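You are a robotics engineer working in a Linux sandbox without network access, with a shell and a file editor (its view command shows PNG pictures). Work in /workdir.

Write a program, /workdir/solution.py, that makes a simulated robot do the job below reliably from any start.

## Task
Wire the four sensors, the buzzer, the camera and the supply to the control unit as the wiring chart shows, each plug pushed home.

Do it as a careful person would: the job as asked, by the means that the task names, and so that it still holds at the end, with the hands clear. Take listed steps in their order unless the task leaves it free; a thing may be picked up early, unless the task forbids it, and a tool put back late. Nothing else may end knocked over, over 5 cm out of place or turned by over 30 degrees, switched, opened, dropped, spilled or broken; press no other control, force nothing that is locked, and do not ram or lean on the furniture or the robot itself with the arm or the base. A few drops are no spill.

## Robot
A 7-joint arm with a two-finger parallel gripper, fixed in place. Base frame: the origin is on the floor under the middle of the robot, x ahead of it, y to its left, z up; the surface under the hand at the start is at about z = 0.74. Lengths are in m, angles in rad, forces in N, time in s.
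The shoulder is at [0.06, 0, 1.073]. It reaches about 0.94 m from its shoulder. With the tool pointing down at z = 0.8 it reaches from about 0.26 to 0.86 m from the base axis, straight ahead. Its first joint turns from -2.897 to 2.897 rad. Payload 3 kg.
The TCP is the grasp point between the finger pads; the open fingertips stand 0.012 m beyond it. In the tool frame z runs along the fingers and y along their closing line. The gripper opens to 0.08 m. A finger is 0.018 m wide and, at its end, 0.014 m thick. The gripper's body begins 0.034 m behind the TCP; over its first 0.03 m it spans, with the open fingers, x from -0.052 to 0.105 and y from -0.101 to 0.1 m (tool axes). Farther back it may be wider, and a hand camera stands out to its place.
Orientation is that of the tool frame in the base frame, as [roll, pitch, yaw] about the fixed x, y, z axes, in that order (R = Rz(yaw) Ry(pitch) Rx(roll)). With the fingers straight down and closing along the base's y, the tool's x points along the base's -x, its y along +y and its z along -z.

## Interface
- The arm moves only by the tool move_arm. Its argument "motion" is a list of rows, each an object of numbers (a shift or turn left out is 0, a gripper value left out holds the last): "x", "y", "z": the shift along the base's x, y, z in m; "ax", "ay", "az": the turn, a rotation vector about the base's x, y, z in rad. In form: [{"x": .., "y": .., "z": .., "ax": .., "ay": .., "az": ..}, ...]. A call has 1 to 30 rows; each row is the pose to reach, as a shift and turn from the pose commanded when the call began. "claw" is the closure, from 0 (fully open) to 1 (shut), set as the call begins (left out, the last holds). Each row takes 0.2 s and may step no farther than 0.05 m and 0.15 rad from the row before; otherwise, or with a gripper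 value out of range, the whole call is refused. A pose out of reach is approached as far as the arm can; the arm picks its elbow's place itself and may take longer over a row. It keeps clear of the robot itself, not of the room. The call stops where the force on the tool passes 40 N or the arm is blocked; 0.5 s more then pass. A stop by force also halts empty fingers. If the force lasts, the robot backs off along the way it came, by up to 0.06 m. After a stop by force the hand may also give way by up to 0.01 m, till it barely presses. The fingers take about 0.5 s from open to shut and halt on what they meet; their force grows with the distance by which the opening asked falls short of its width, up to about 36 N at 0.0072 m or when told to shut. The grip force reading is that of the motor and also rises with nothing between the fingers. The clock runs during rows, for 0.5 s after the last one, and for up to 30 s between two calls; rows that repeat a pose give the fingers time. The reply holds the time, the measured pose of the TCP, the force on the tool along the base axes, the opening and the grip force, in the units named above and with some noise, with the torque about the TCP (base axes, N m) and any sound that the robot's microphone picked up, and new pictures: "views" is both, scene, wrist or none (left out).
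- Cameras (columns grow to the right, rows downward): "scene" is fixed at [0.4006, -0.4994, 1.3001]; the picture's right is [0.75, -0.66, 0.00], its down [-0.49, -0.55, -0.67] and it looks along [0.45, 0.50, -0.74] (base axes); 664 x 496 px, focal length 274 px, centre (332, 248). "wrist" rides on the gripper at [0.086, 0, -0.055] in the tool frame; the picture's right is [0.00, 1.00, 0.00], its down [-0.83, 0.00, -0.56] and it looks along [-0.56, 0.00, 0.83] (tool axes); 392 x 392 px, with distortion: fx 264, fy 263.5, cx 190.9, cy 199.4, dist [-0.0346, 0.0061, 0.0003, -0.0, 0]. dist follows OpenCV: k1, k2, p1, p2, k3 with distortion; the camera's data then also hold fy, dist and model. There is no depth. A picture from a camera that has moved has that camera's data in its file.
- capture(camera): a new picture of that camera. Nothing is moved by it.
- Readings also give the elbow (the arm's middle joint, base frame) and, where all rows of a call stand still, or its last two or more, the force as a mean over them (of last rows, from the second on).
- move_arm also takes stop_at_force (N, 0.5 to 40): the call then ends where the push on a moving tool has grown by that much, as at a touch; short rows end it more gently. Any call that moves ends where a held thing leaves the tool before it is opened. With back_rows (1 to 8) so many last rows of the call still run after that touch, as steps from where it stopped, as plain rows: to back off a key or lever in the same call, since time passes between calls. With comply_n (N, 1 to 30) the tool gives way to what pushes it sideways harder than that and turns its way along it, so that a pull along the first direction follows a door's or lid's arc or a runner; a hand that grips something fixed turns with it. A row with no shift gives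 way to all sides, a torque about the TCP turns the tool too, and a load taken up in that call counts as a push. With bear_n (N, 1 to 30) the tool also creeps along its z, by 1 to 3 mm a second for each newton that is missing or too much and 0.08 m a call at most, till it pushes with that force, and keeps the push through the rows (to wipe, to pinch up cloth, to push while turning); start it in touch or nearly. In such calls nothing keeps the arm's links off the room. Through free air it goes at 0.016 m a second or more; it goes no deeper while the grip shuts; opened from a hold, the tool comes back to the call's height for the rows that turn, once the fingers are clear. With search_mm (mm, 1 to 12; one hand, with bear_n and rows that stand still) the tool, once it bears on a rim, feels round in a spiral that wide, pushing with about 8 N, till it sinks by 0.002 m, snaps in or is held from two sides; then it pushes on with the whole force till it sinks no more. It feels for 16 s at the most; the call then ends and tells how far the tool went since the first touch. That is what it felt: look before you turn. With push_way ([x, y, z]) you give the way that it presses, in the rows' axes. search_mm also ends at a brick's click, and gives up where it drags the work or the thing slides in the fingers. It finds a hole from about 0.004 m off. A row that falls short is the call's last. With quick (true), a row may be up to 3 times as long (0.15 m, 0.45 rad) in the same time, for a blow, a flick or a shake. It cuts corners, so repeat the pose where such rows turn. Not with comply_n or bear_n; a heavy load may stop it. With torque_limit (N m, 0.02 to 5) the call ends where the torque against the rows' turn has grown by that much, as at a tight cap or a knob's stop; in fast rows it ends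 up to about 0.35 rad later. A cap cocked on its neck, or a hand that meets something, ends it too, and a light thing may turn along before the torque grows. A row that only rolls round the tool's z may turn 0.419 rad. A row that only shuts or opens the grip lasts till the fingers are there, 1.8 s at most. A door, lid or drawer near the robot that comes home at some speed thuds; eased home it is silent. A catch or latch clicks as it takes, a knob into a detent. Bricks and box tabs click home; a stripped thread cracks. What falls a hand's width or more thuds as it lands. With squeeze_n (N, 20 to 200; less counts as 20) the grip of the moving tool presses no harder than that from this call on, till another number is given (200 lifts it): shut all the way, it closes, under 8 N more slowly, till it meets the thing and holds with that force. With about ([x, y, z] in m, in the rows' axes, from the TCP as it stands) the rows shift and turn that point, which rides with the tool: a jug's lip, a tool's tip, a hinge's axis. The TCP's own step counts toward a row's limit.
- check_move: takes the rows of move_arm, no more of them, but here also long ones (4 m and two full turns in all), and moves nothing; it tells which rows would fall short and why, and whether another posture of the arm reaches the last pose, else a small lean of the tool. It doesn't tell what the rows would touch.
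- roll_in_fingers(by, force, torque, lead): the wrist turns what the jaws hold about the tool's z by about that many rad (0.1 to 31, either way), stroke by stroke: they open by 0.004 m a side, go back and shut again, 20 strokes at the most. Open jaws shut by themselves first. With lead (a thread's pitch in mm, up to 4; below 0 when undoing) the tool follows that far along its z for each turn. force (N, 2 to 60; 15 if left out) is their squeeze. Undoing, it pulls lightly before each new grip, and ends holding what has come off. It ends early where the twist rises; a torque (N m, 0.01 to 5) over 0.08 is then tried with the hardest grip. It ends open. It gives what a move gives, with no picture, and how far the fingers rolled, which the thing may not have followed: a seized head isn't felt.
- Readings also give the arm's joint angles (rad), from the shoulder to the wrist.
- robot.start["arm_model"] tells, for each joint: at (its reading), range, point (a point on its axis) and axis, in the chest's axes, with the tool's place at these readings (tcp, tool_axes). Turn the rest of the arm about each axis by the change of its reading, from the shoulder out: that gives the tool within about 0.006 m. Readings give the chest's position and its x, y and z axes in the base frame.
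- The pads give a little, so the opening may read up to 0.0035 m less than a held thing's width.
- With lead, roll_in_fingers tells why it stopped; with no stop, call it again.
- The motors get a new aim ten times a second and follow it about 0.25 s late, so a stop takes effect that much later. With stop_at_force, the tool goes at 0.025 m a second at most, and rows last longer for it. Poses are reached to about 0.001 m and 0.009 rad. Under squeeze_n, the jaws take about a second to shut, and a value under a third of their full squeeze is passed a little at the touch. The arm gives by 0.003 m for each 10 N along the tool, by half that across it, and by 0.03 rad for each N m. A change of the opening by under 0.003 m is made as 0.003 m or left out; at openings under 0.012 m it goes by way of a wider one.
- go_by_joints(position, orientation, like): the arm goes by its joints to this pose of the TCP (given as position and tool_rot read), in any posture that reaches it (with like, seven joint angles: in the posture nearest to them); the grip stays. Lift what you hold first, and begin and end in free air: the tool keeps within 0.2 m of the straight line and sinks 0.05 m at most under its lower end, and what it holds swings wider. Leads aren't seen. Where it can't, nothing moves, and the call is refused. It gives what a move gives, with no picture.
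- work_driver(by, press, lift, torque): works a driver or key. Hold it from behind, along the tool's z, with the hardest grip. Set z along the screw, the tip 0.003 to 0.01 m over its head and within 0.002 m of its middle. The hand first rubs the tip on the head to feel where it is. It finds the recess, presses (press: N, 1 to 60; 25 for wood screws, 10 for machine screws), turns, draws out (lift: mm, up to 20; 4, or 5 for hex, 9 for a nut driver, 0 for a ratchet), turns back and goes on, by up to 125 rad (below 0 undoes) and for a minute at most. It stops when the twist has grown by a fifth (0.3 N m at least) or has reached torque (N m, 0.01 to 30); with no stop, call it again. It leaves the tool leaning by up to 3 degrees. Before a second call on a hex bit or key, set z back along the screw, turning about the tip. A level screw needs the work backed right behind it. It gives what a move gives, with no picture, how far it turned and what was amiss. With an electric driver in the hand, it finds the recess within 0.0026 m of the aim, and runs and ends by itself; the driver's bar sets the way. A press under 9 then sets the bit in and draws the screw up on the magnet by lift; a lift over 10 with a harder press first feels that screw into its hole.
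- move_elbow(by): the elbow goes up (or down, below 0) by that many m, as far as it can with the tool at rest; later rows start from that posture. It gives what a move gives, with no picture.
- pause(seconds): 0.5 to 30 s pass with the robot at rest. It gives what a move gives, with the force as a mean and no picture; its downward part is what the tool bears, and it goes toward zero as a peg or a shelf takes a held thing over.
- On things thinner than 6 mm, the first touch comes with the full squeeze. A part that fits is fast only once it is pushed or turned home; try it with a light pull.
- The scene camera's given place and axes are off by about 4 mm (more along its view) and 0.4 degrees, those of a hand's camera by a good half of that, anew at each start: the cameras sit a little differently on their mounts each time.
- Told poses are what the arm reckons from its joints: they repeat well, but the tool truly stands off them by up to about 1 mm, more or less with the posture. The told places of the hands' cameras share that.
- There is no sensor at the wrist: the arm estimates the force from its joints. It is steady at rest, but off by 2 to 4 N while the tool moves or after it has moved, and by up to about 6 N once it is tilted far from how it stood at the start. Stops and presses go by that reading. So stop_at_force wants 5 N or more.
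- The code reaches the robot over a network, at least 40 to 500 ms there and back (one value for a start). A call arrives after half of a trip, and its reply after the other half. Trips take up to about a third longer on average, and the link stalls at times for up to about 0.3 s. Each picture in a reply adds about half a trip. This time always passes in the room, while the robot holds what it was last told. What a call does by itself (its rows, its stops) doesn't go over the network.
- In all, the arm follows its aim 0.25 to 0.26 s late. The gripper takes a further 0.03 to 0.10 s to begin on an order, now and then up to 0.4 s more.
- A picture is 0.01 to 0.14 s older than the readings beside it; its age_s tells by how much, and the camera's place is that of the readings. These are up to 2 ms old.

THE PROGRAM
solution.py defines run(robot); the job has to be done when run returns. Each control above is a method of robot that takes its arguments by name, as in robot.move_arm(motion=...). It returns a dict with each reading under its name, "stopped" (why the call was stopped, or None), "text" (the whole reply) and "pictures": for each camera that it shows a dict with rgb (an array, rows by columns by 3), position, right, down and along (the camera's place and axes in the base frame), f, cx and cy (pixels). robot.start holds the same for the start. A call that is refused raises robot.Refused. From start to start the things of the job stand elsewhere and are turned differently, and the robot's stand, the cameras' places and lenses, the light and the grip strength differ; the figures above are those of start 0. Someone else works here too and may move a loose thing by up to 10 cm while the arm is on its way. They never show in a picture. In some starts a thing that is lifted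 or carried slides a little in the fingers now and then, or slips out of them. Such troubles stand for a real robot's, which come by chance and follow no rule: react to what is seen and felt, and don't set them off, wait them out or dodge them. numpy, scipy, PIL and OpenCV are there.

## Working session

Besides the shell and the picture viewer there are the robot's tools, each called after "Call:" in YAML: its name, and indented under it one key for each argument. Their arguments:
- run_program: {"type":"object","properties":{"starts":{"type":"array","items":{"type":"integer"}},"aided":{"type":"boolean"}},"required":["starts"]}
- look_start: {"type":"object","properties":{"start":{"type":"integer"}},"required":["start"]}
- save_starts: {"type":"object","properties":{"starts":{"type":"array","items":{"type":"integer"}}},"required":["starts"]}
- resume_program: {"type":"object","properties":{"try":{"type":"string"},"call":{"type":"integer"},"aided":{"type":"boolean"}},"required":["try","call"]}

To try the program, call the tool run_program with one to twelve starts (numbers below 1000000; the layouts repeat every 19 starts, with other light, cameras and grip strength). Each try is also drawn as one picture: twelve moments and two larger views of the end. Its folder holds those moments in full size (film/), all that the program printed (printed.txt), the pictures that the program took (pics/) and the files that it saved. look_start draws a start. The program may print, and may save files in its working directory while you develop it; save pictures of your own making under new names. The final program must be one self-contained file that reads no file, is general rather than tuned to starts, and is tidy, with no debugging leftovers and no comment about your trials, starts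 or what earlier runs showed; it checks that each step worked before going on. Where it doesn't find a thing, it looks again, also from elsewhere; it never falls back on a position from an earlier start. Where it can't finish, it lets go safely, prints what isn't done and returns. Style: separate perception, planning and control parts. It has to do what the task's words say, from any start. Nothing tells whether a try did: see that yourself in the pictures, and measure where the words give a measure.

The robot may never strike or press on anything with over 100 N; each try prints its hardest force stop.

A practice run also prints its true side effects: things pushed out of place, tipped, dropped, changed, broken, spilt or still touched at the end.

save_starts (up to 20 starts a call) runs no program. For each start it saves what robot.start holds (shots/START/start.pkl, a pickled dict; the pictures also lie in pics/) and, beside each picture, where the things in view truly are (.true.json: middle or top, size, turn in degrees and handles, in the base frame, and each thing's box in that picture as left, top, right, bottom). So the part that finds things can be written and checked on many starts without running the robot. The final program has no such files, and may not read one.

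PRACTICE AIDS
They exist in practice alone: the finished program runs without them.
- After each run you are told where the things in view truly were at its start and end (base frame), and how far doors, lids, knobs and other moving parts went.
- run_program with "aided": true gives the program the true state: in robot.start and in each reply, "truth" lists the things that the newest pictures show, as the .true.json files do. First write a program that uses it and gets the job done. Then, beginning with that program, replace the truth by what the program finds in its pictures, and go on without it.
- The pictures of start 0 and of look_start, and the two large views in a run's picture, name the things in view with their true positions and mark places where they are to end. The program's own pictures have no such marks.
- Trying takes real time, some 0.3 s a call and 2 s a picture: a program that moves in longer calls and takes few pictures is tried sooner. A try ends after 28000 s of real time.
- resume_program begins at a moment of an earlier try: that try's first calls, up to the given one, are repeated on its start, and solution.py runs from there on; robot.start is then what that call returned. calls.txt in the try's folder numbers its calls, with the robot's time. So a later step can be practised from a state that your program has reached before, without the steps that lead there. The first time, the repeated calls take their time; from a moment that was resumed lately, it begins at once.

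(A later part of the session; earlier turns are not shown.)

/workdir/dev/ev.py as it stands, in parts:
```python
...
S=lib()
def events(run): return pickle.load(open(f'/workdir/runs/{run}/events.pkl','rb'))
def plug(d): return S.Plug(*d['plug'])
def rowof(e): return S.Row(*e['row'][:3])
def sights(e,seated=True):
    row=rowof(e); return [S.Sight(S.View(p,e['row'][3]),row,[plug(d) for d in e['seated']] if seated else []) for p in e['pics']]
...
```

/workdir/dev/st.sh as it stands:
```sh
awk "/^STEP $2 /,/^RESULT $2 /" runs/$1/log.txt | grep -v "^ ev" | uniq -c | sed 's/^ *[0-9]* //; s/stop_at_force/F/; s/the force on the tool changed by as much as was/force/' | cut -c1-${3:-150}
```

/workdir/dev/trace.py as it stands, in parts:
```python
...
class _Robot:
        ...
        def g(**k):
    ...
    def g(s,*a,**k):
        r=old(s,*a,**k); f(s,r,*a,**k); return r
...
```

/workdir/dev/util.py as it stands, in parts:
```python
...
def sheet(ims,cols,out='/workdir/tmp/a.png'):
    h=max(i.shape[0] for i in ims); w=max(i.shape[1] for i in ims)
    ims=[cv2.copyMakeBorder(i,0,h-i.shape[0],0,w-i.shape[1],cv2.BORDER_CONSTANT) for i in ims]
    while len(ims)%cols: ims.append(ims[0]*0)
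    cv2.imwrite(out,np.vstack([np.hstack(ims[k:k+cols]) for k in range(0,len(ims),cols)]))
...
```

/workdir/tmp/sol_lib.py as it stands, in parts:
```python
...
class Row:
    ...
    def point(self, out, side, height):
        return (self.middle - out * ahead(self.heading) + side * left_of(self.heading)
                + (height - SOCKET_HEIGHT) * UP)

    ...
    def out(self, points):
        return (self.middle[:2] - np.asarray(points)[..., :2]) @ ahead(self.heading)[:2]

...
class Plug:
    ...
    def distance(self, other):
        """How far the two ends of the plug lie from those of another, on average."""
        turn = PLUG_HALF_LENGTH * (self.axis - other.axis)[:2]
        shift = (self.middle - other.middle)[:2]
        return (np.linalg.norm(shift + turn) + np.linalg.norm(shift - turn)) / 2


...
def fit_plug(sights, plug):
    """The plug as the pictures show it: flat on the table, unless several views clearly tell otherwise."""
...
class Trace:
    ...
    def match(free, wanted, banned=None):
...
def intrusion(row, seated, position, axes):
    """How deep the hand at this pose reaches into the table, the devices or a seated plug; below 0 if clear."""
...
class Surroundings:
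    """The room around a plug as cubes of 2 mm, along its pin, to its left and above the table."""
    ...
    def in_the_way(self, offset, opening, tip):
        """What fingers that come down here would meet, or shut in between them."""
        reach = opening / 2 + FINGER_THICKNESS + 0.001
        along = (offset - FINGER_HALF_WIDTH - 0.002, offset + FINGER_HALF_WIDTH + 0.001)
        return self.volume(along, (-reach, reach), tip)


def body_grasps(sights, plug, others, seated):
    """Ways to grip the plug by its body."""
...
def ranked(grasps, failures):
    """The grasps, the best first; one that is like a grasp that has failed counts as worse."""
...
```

View /workdir/tmp/a.png

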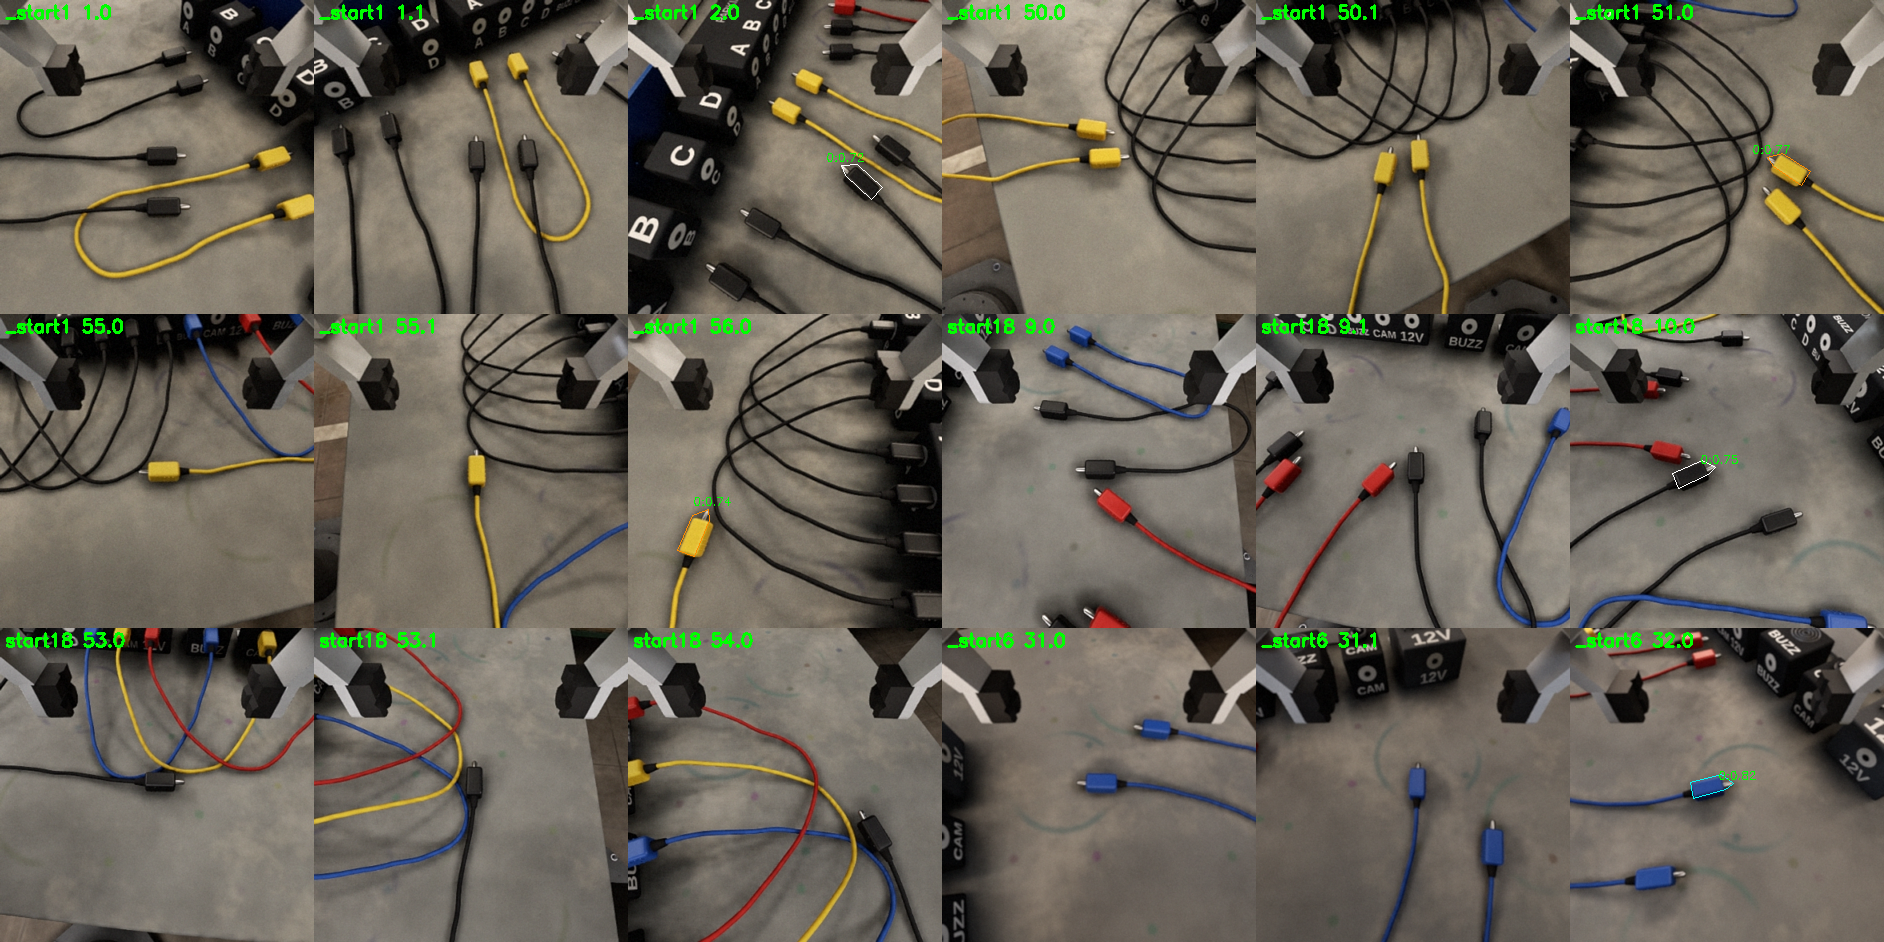

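```bash
cd /workdir && cat > dev/t10.py <<'E'
import sys,time; sys.path.insert(0,'/workdir/dev')
from ev import *
for a in sys.argv[1:]:
    run,k=a.split(':'); E=events(run); k=int(k); e0=E[k]; row=rowof(e0)
    tgt=None
    import re
    for line in open(f'/workdir/runs/{run}/log.txt'):
        m=re.match(r'STEP \d+ ev %d .*? (\w+)\((-?\d+),(-?\d+),'%k,line)
        if m: tgt=row.point(int(m[2])/1000,int(m[3])/1000,0.008)
    P=[plug(p) for l in e0['leads'] for p in l[0]]; p=min(P,key=lambda p:np.linalg.norm(p.middle-tgt))
    seated=[plug(d) for d in e0['seated']]
    others=[o for o in P if o is not p and o.score>0 and row.out(o.middle)>0.016]
    ss=[]
    for j in (k+1,k+2):
        if E[j]['kind']!='around': break
        ss+=sights(E[j]); c=S.fit_plug(ss,p)
        B=S.ranked(S.body_grasps(ss,c,others,seated),[]); g=B[0]
        room=S.Surroundings(ss,c,others)
        print(a,len(ss),'score %.2f dist %.1f pitch %.0f z %.1f'%(c.score,1000*c.distance(p),np.degrees(c.pitch),1000*(c.middle[2]-row.table)),g.kind,'cost %.2f lean %.0f'%(g.cost,np.degrees(g.lean)),'blocked',[round(room.in_the_way(o,w,0.0065)) for o in(-.006,-.009,0) for w in (.026,.021)],'intr %.1f'%(1000*S.intrusion(row,seated,g.position,g.axes)))
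E
python3 dev/t10.py 013_start6:30 013_start1:0 013_start1:49 013_start1:54 013_start18:8 013_start18:52 013_start16:64 013_start16:85 013_start16:73 013_start14:39; sh dev/st.sh 013_start18 18
```

```text
013_start6:30 2 score 0.46 dist 0.9 pitch 0 z 8.0 plug cost 18.22 lean 12 blocked [2621, 2621, 3376, 3376, 1762, 1762] intr -2.9
013_start6:30 3 score 0.61 dist 0.9 pitch 0 z 8.0 plug cost 11.70 lean 12 blocked [1294, 1294, 1330, 1330, 1110, 1110] intr -2.9
013_start1:0 2 score 0.81 dist 0.8 pitch 0 z 8.0 plug cost 4.42 lean 12 blocked [527, 511, 412, 406, 760, 714] intr -2.9
013_start1:0 3 score 0.81 dist 0.5 pitch 0 z 8.0 plug cost 3.90 lean 12 blocked [424, 414, 359, 351, 541, 520] intr -2.9
013_start1:49 2 score 0.90 dist 1.6 pitch 0 z 8.0 plug cost 19.11 lean 12 blocked [4372, 3227, 5152, 3826, 2584, 1874] intr -4.9
013_start1:49 3 score 0.91 dist 1.6 pitch 0 z 8.0 plug cost 11.17 lean 12 blocked [2042, 1341, 2117, 1394, 1596, 1076] intr -4.9
013_start1:54 2 score 0.93 dist 0.7 pitch 0 z 8.0 plug cost 4.69 lean 12 blocked [739, 739, 802, 802, 434, 415] intr -4.9
013_start1:54 3 score 0.62 dist 0.7 pitch 0 z 8.0 plug cost 16.19 lean 12 blocked [2210, 2210, 2389, 2389, 1584, 1565] intr -4.9
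013_start18:8 2 score 0.82 dist 0.7 pitch 0 z 8.0 plug cost 5.37 lean 12 blocked [1259, 638, 1249, 627, 1003, 515] intr -4.9
013_start18:8 3 score 0.81 dist 0.7 pitch 0 z 8.0 plug cost 6.79 lean 12 blocked [1399, 785, 1386, 765, 1138, 656] intr -4.9
013_start18:52 2 score 0.70 dist 0.5 pitch 0 z 8.0 plug cost 25.69 lean 12 blocked [3337, 3038, 2911, 2612, 3755, 3558] intr -4.9
013_start18:52 3 score 0.71 dist 0.7 pitch 0 z 8.0 plug cost 13.82 lean 12 blocked [1765, 1627, 1545, 1406, 1996, 1850] intr -4.9
013_start16:64 2 score 0.92 dist 0.5 pitch 0 z 8.0 plug cost 46.12 lean 12 blocked [5909, 5332, 5299, 4693, 6001, 5578] intr -4.9
013_start16:64 3 score 0.91 dist 0.7 pitch 0 z 8.0 plug cost 13.70 lean 12 blocked [2043, 1837, 1474, 1313, 2709, 2478] intr -4.9
013_start16:85 2 score 0.88 dist 0.5 pitch 0 z 8.0 plug cost 1.79 lean 12 blocked [264, 264, 150, 150, 553, 553] intr -4.9
013_start16:85 3 score 0.59 dist 0.5 pitch 0 z 8.0 plug cost 5.91 lean 12 blocked [931, 931, 562, 562, 1880, 1880] intr -4.9
013_start16:73 2 score 0.45 dist 0.6 pitch 0 z 8.0 plug cost 96.02 lean 12 blocked [11077, 10730, 10010, 9782, 12598, 12090] intr -4.9
013_start16:73 3 score 0.60 dist 0.6 pitch 0 z 8.0 plug cost 18.88 lean 12 blocked [2264, 2090, 2119, 1950, 2267, 2093] intr -4.9
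013_start14:39 2 score 0.87 dist 0.7 pitch 0 z 8.0 plug cost 27.62 lean 12 blocked [4269, 3926, 3000, 2737, 6904, 6358] intr -4.9
013_start14:39 3 score 0.89 dist 0.7 pitch 0 z 8.0 plug cost 14.80 lean 12 blocked [2773, 2569, 1527, 1420, 5553, 5086] intr -2.9
STEP 18 ev 38 #452 unit B black(180,7,8.0) h-88 p0 s0.72 [T5 e0.3,-0.4,1.1 dh3 tp0] doubt 0.00
   unreachable
 grasp plug cost 0.71 off -6.0 rise 9.5 open 26 lean 2 roll 0 black(180,7,8.0) h-89 p0 s0.78 [T5 e0.3,-0.9,1.1 dh2 tp0]
  #465 t986 5 {'claw': 0.68} (180,12,80.5) w26.3 F [-1.0, -0.8, 1.1]   
  #466 t989 3 {'F': 8} (181,13,34.8) w26.3 F [-1.8, 0.9, 0.9]   
  #467 t991 8 {'F': 7} (179,12,19.6) w26.3 F [-2.0, 0.5, 1.8]   
  #468 t993 3 {'claw': 0.68} (179,12,19.6) w26.3 F [-2.1, 0.5, 1.8]   
  #469 t998 5 {'F': 8} (180,13,128.1) w26.3 F [-0.9, -0.7, 0.8]   
RESULT 18 FAIL 9
```

```bash
cd /workdir && cat > dev/t11.py <<'E'
import sys,time; sys.path.insert(0,'/workdir/dev')
from ev import *
ims=[]
for a in sys.argv[1:]:
    run,k=a.split(':'); E=events(run); k=int(k)
    for j in (k,k+1):
        if E[j]['kind']!='around': break
        for s in sights(E[j]):
            im=np.dstack([s.things,s.things*s.valid,s.things])*255
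            ims.append(np.vstack([s.view.rgb[::-1,::-1,::-1],im[::-1,::-1].astype(np.uint8)]))
ims=[cv2.resize(i,None,fx=0.55,fy=0.55,interpolation=cv2.INTER_AREA) for i in ims]
sheet(ims,9)
E
python3 dev/t11.py 013_start6:31 013_start1:55 013_start16:65 013_start16:74 013_start14:40 013_start1:1
```

```text
(no output)
```

View /workdir/tmp/a.png

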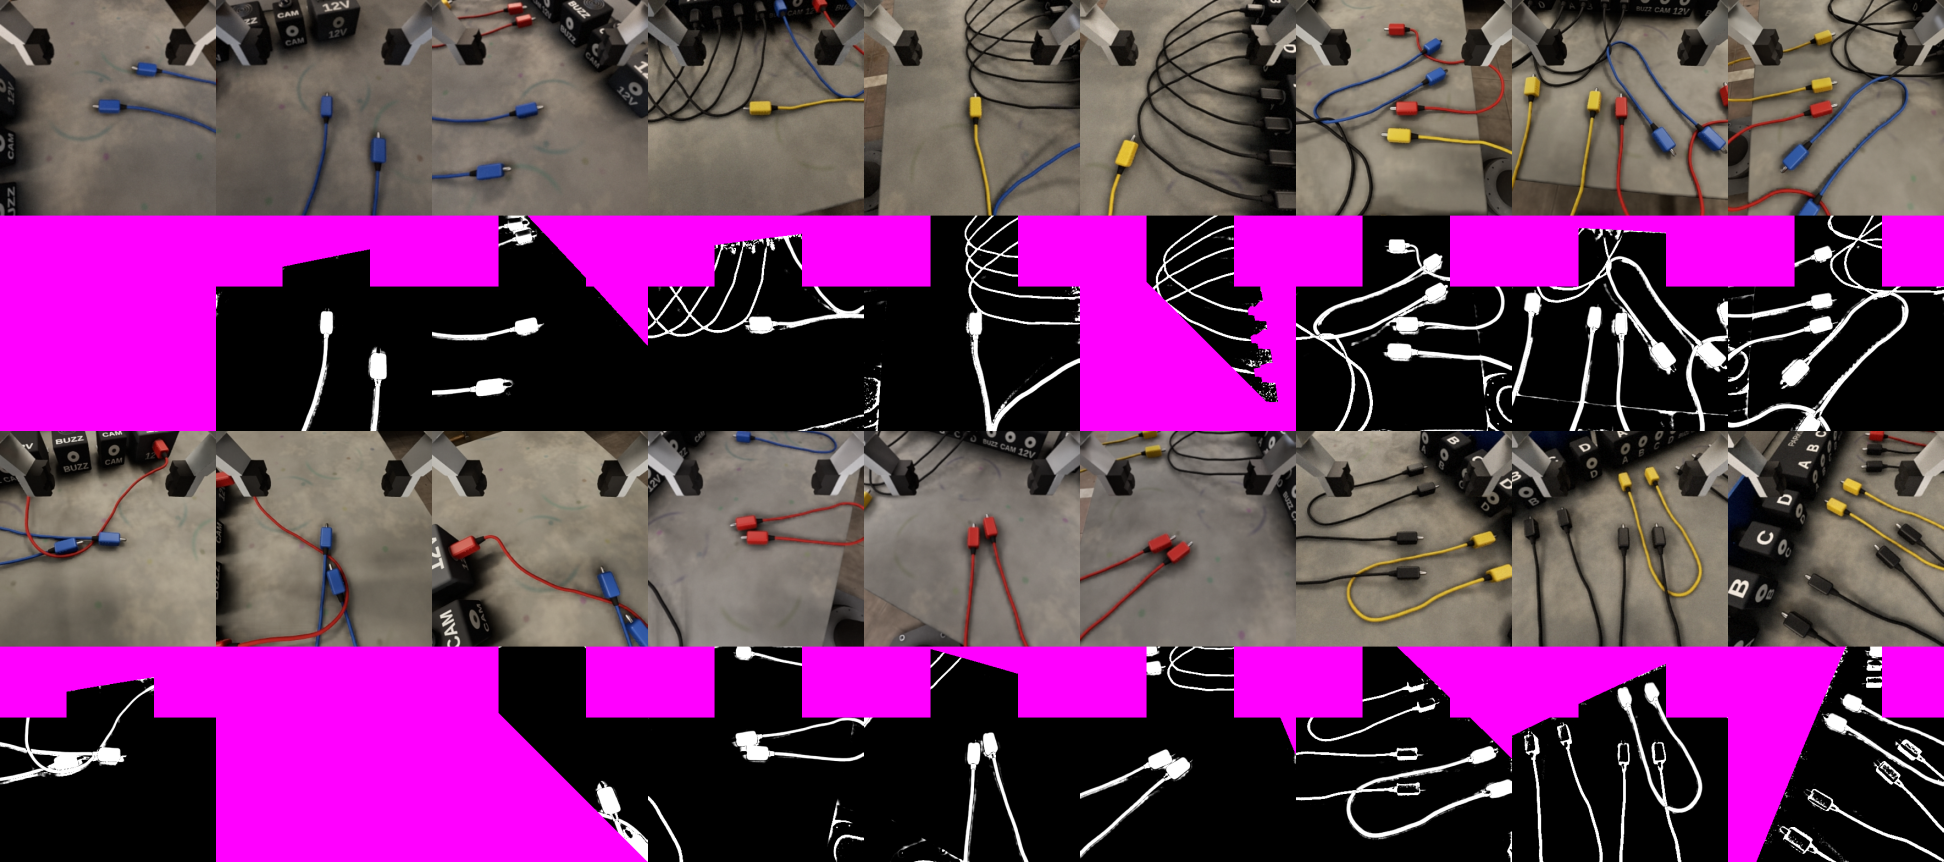

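```bash
cd /workdir && sed -n '452,470p' runs/013_start18/calls.txt | cut -c1-200; grep -c unreachable runs/013_start*/log.txt; grep -c HOME runs/013_start*/log.txt; for s in 6 12 14 16 18 1; do echo -n "$s: "; grep -h "bear_n" runs/013_start$s/log.txt | awk '{ if ($0 ~ /search_mm/) printf " S"; else printf "r"; if ($0 ~ /snap/) printf "+"; }'; echo; done; grep -h "stopped in" runs/013_start*/log.txt | grep -v bear_n | sed 's/.*stopped in row [0-9]*//' | sort | uniq -c
```

```text
452 972.3 s move_arm
453 975.1 s check_move
454 978.4 s move_arm
455 978.7 s check_move
456 982.5 s move_arm
457 983.0 s check_move
458 983.2 s check_move
459 983.5 s check_move
460 983.7 s check_move
461 983.9 s check_move
462 984.1 s check_move
463 984.3 s check_move
464 984.5 s check_move
465 986.2 s move_arm
466 988.9 s move_arm
467 991.4 s move_arm
468 992.9 s move_arm
469 998.2 s move_arm
470 998.4 s check_move
runs/013_start1/log.txt:0
runs/013_start12/log.txt:2
runs/013_start14/log.txt:0
runs/013_start16/log.txt:0
runs/013_start18/log.txt:46
runs/013_start6/log.txt:0
runs/013_start1/log.txt:0
runs/013_start12/log.txt:0
runs/013_start14/log.txt:0
runs/013_start16/log.txt:0
runs/013_start18/log.txt:0
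runs/013_start6/log.txt:0
6:  S+ S+ S+ Sr+ S+ S+ S+ S+ S+ S+ S+ S+ S+ S+
12:  S+ S+ S+ S+ S+ Sr+ S+ S+ S+ Sr+ S+ S+ S+ Srrrr Sr+
14:  S+ S+ S+ S+ S+ S+ S+ S+ S+ S+ S+ S+
16:  S+ S+ S+ S+ S+ S+ S+ S+ S+ S+ S+ S+ S+ S+
18:  S+ Sr+ S+ S+ S+ S+ S+ S+ S+ S+ S+ S+ S+ S+
1:  S+ S+ S+ Sr+ S+ S+ S+ Sr+ S+ S+ S+ S+ S+ S+
     44 : the force on the tool changed by as much as was aske
```

```bash
cd /workdir && ls runs/013_start18/film; awk '/^STEP/{s=$2} /unreachable/{c[s]++} END{for(k in c) printf "%s:%d ",k,c[k]}' runs/013_start18/log.txt; echo; python3 - <<'E'
import cv2,glob
F=sorted(glob.glob('/workdir/runs/013_start18/film/*.png'))
import sys; sys.path.insert(0,'/workdir/dev')
from util import sheet
sheet([cv2.resize(cv2.imread(f),(500,375)) for f in F[4:12]],4)
E
```

```text
00_0s.png
01_50s.png
02_90s.png
03_151s.png
04_240s.png
05_334s.png
06_531s.png
07_698s.png
08_861s.png
09_1064s.png
10_1245s.png
11_1468s.png
18:3 20:3 24:20 25:20 
```

View /workdir/tmp/a.png

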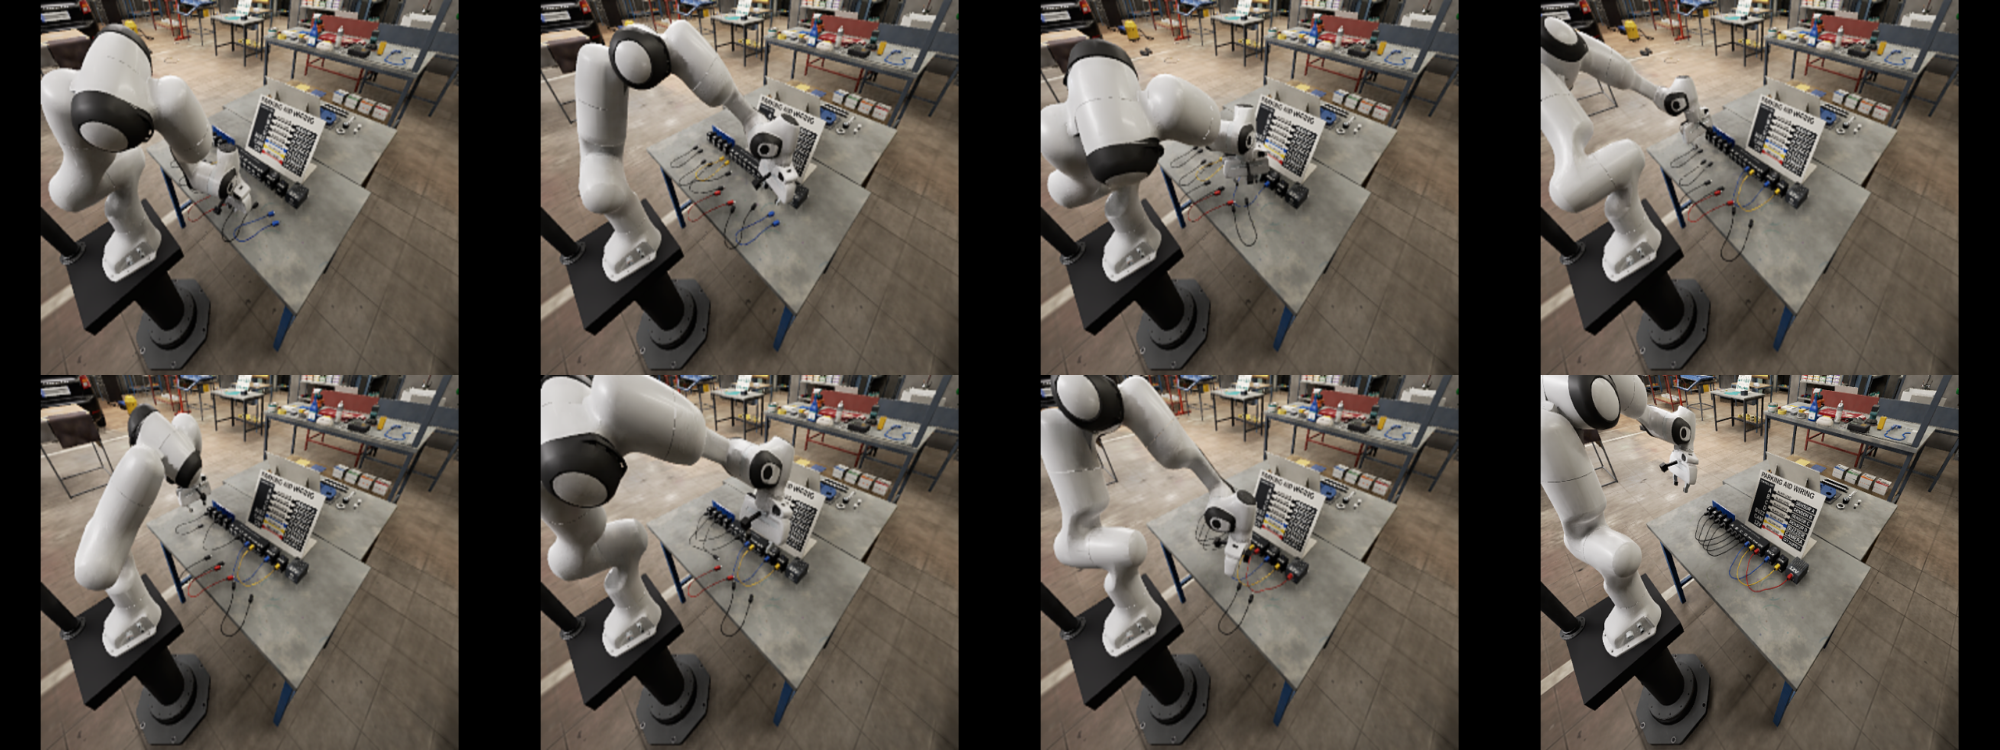

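```bash
cd /workdir && O=1 python3 dev/sv.py 0.68 3 013_start16:1,8,12,16,22,24,27,33,36,39,41,51,55,58,61,70
```

```text
(no output)
```

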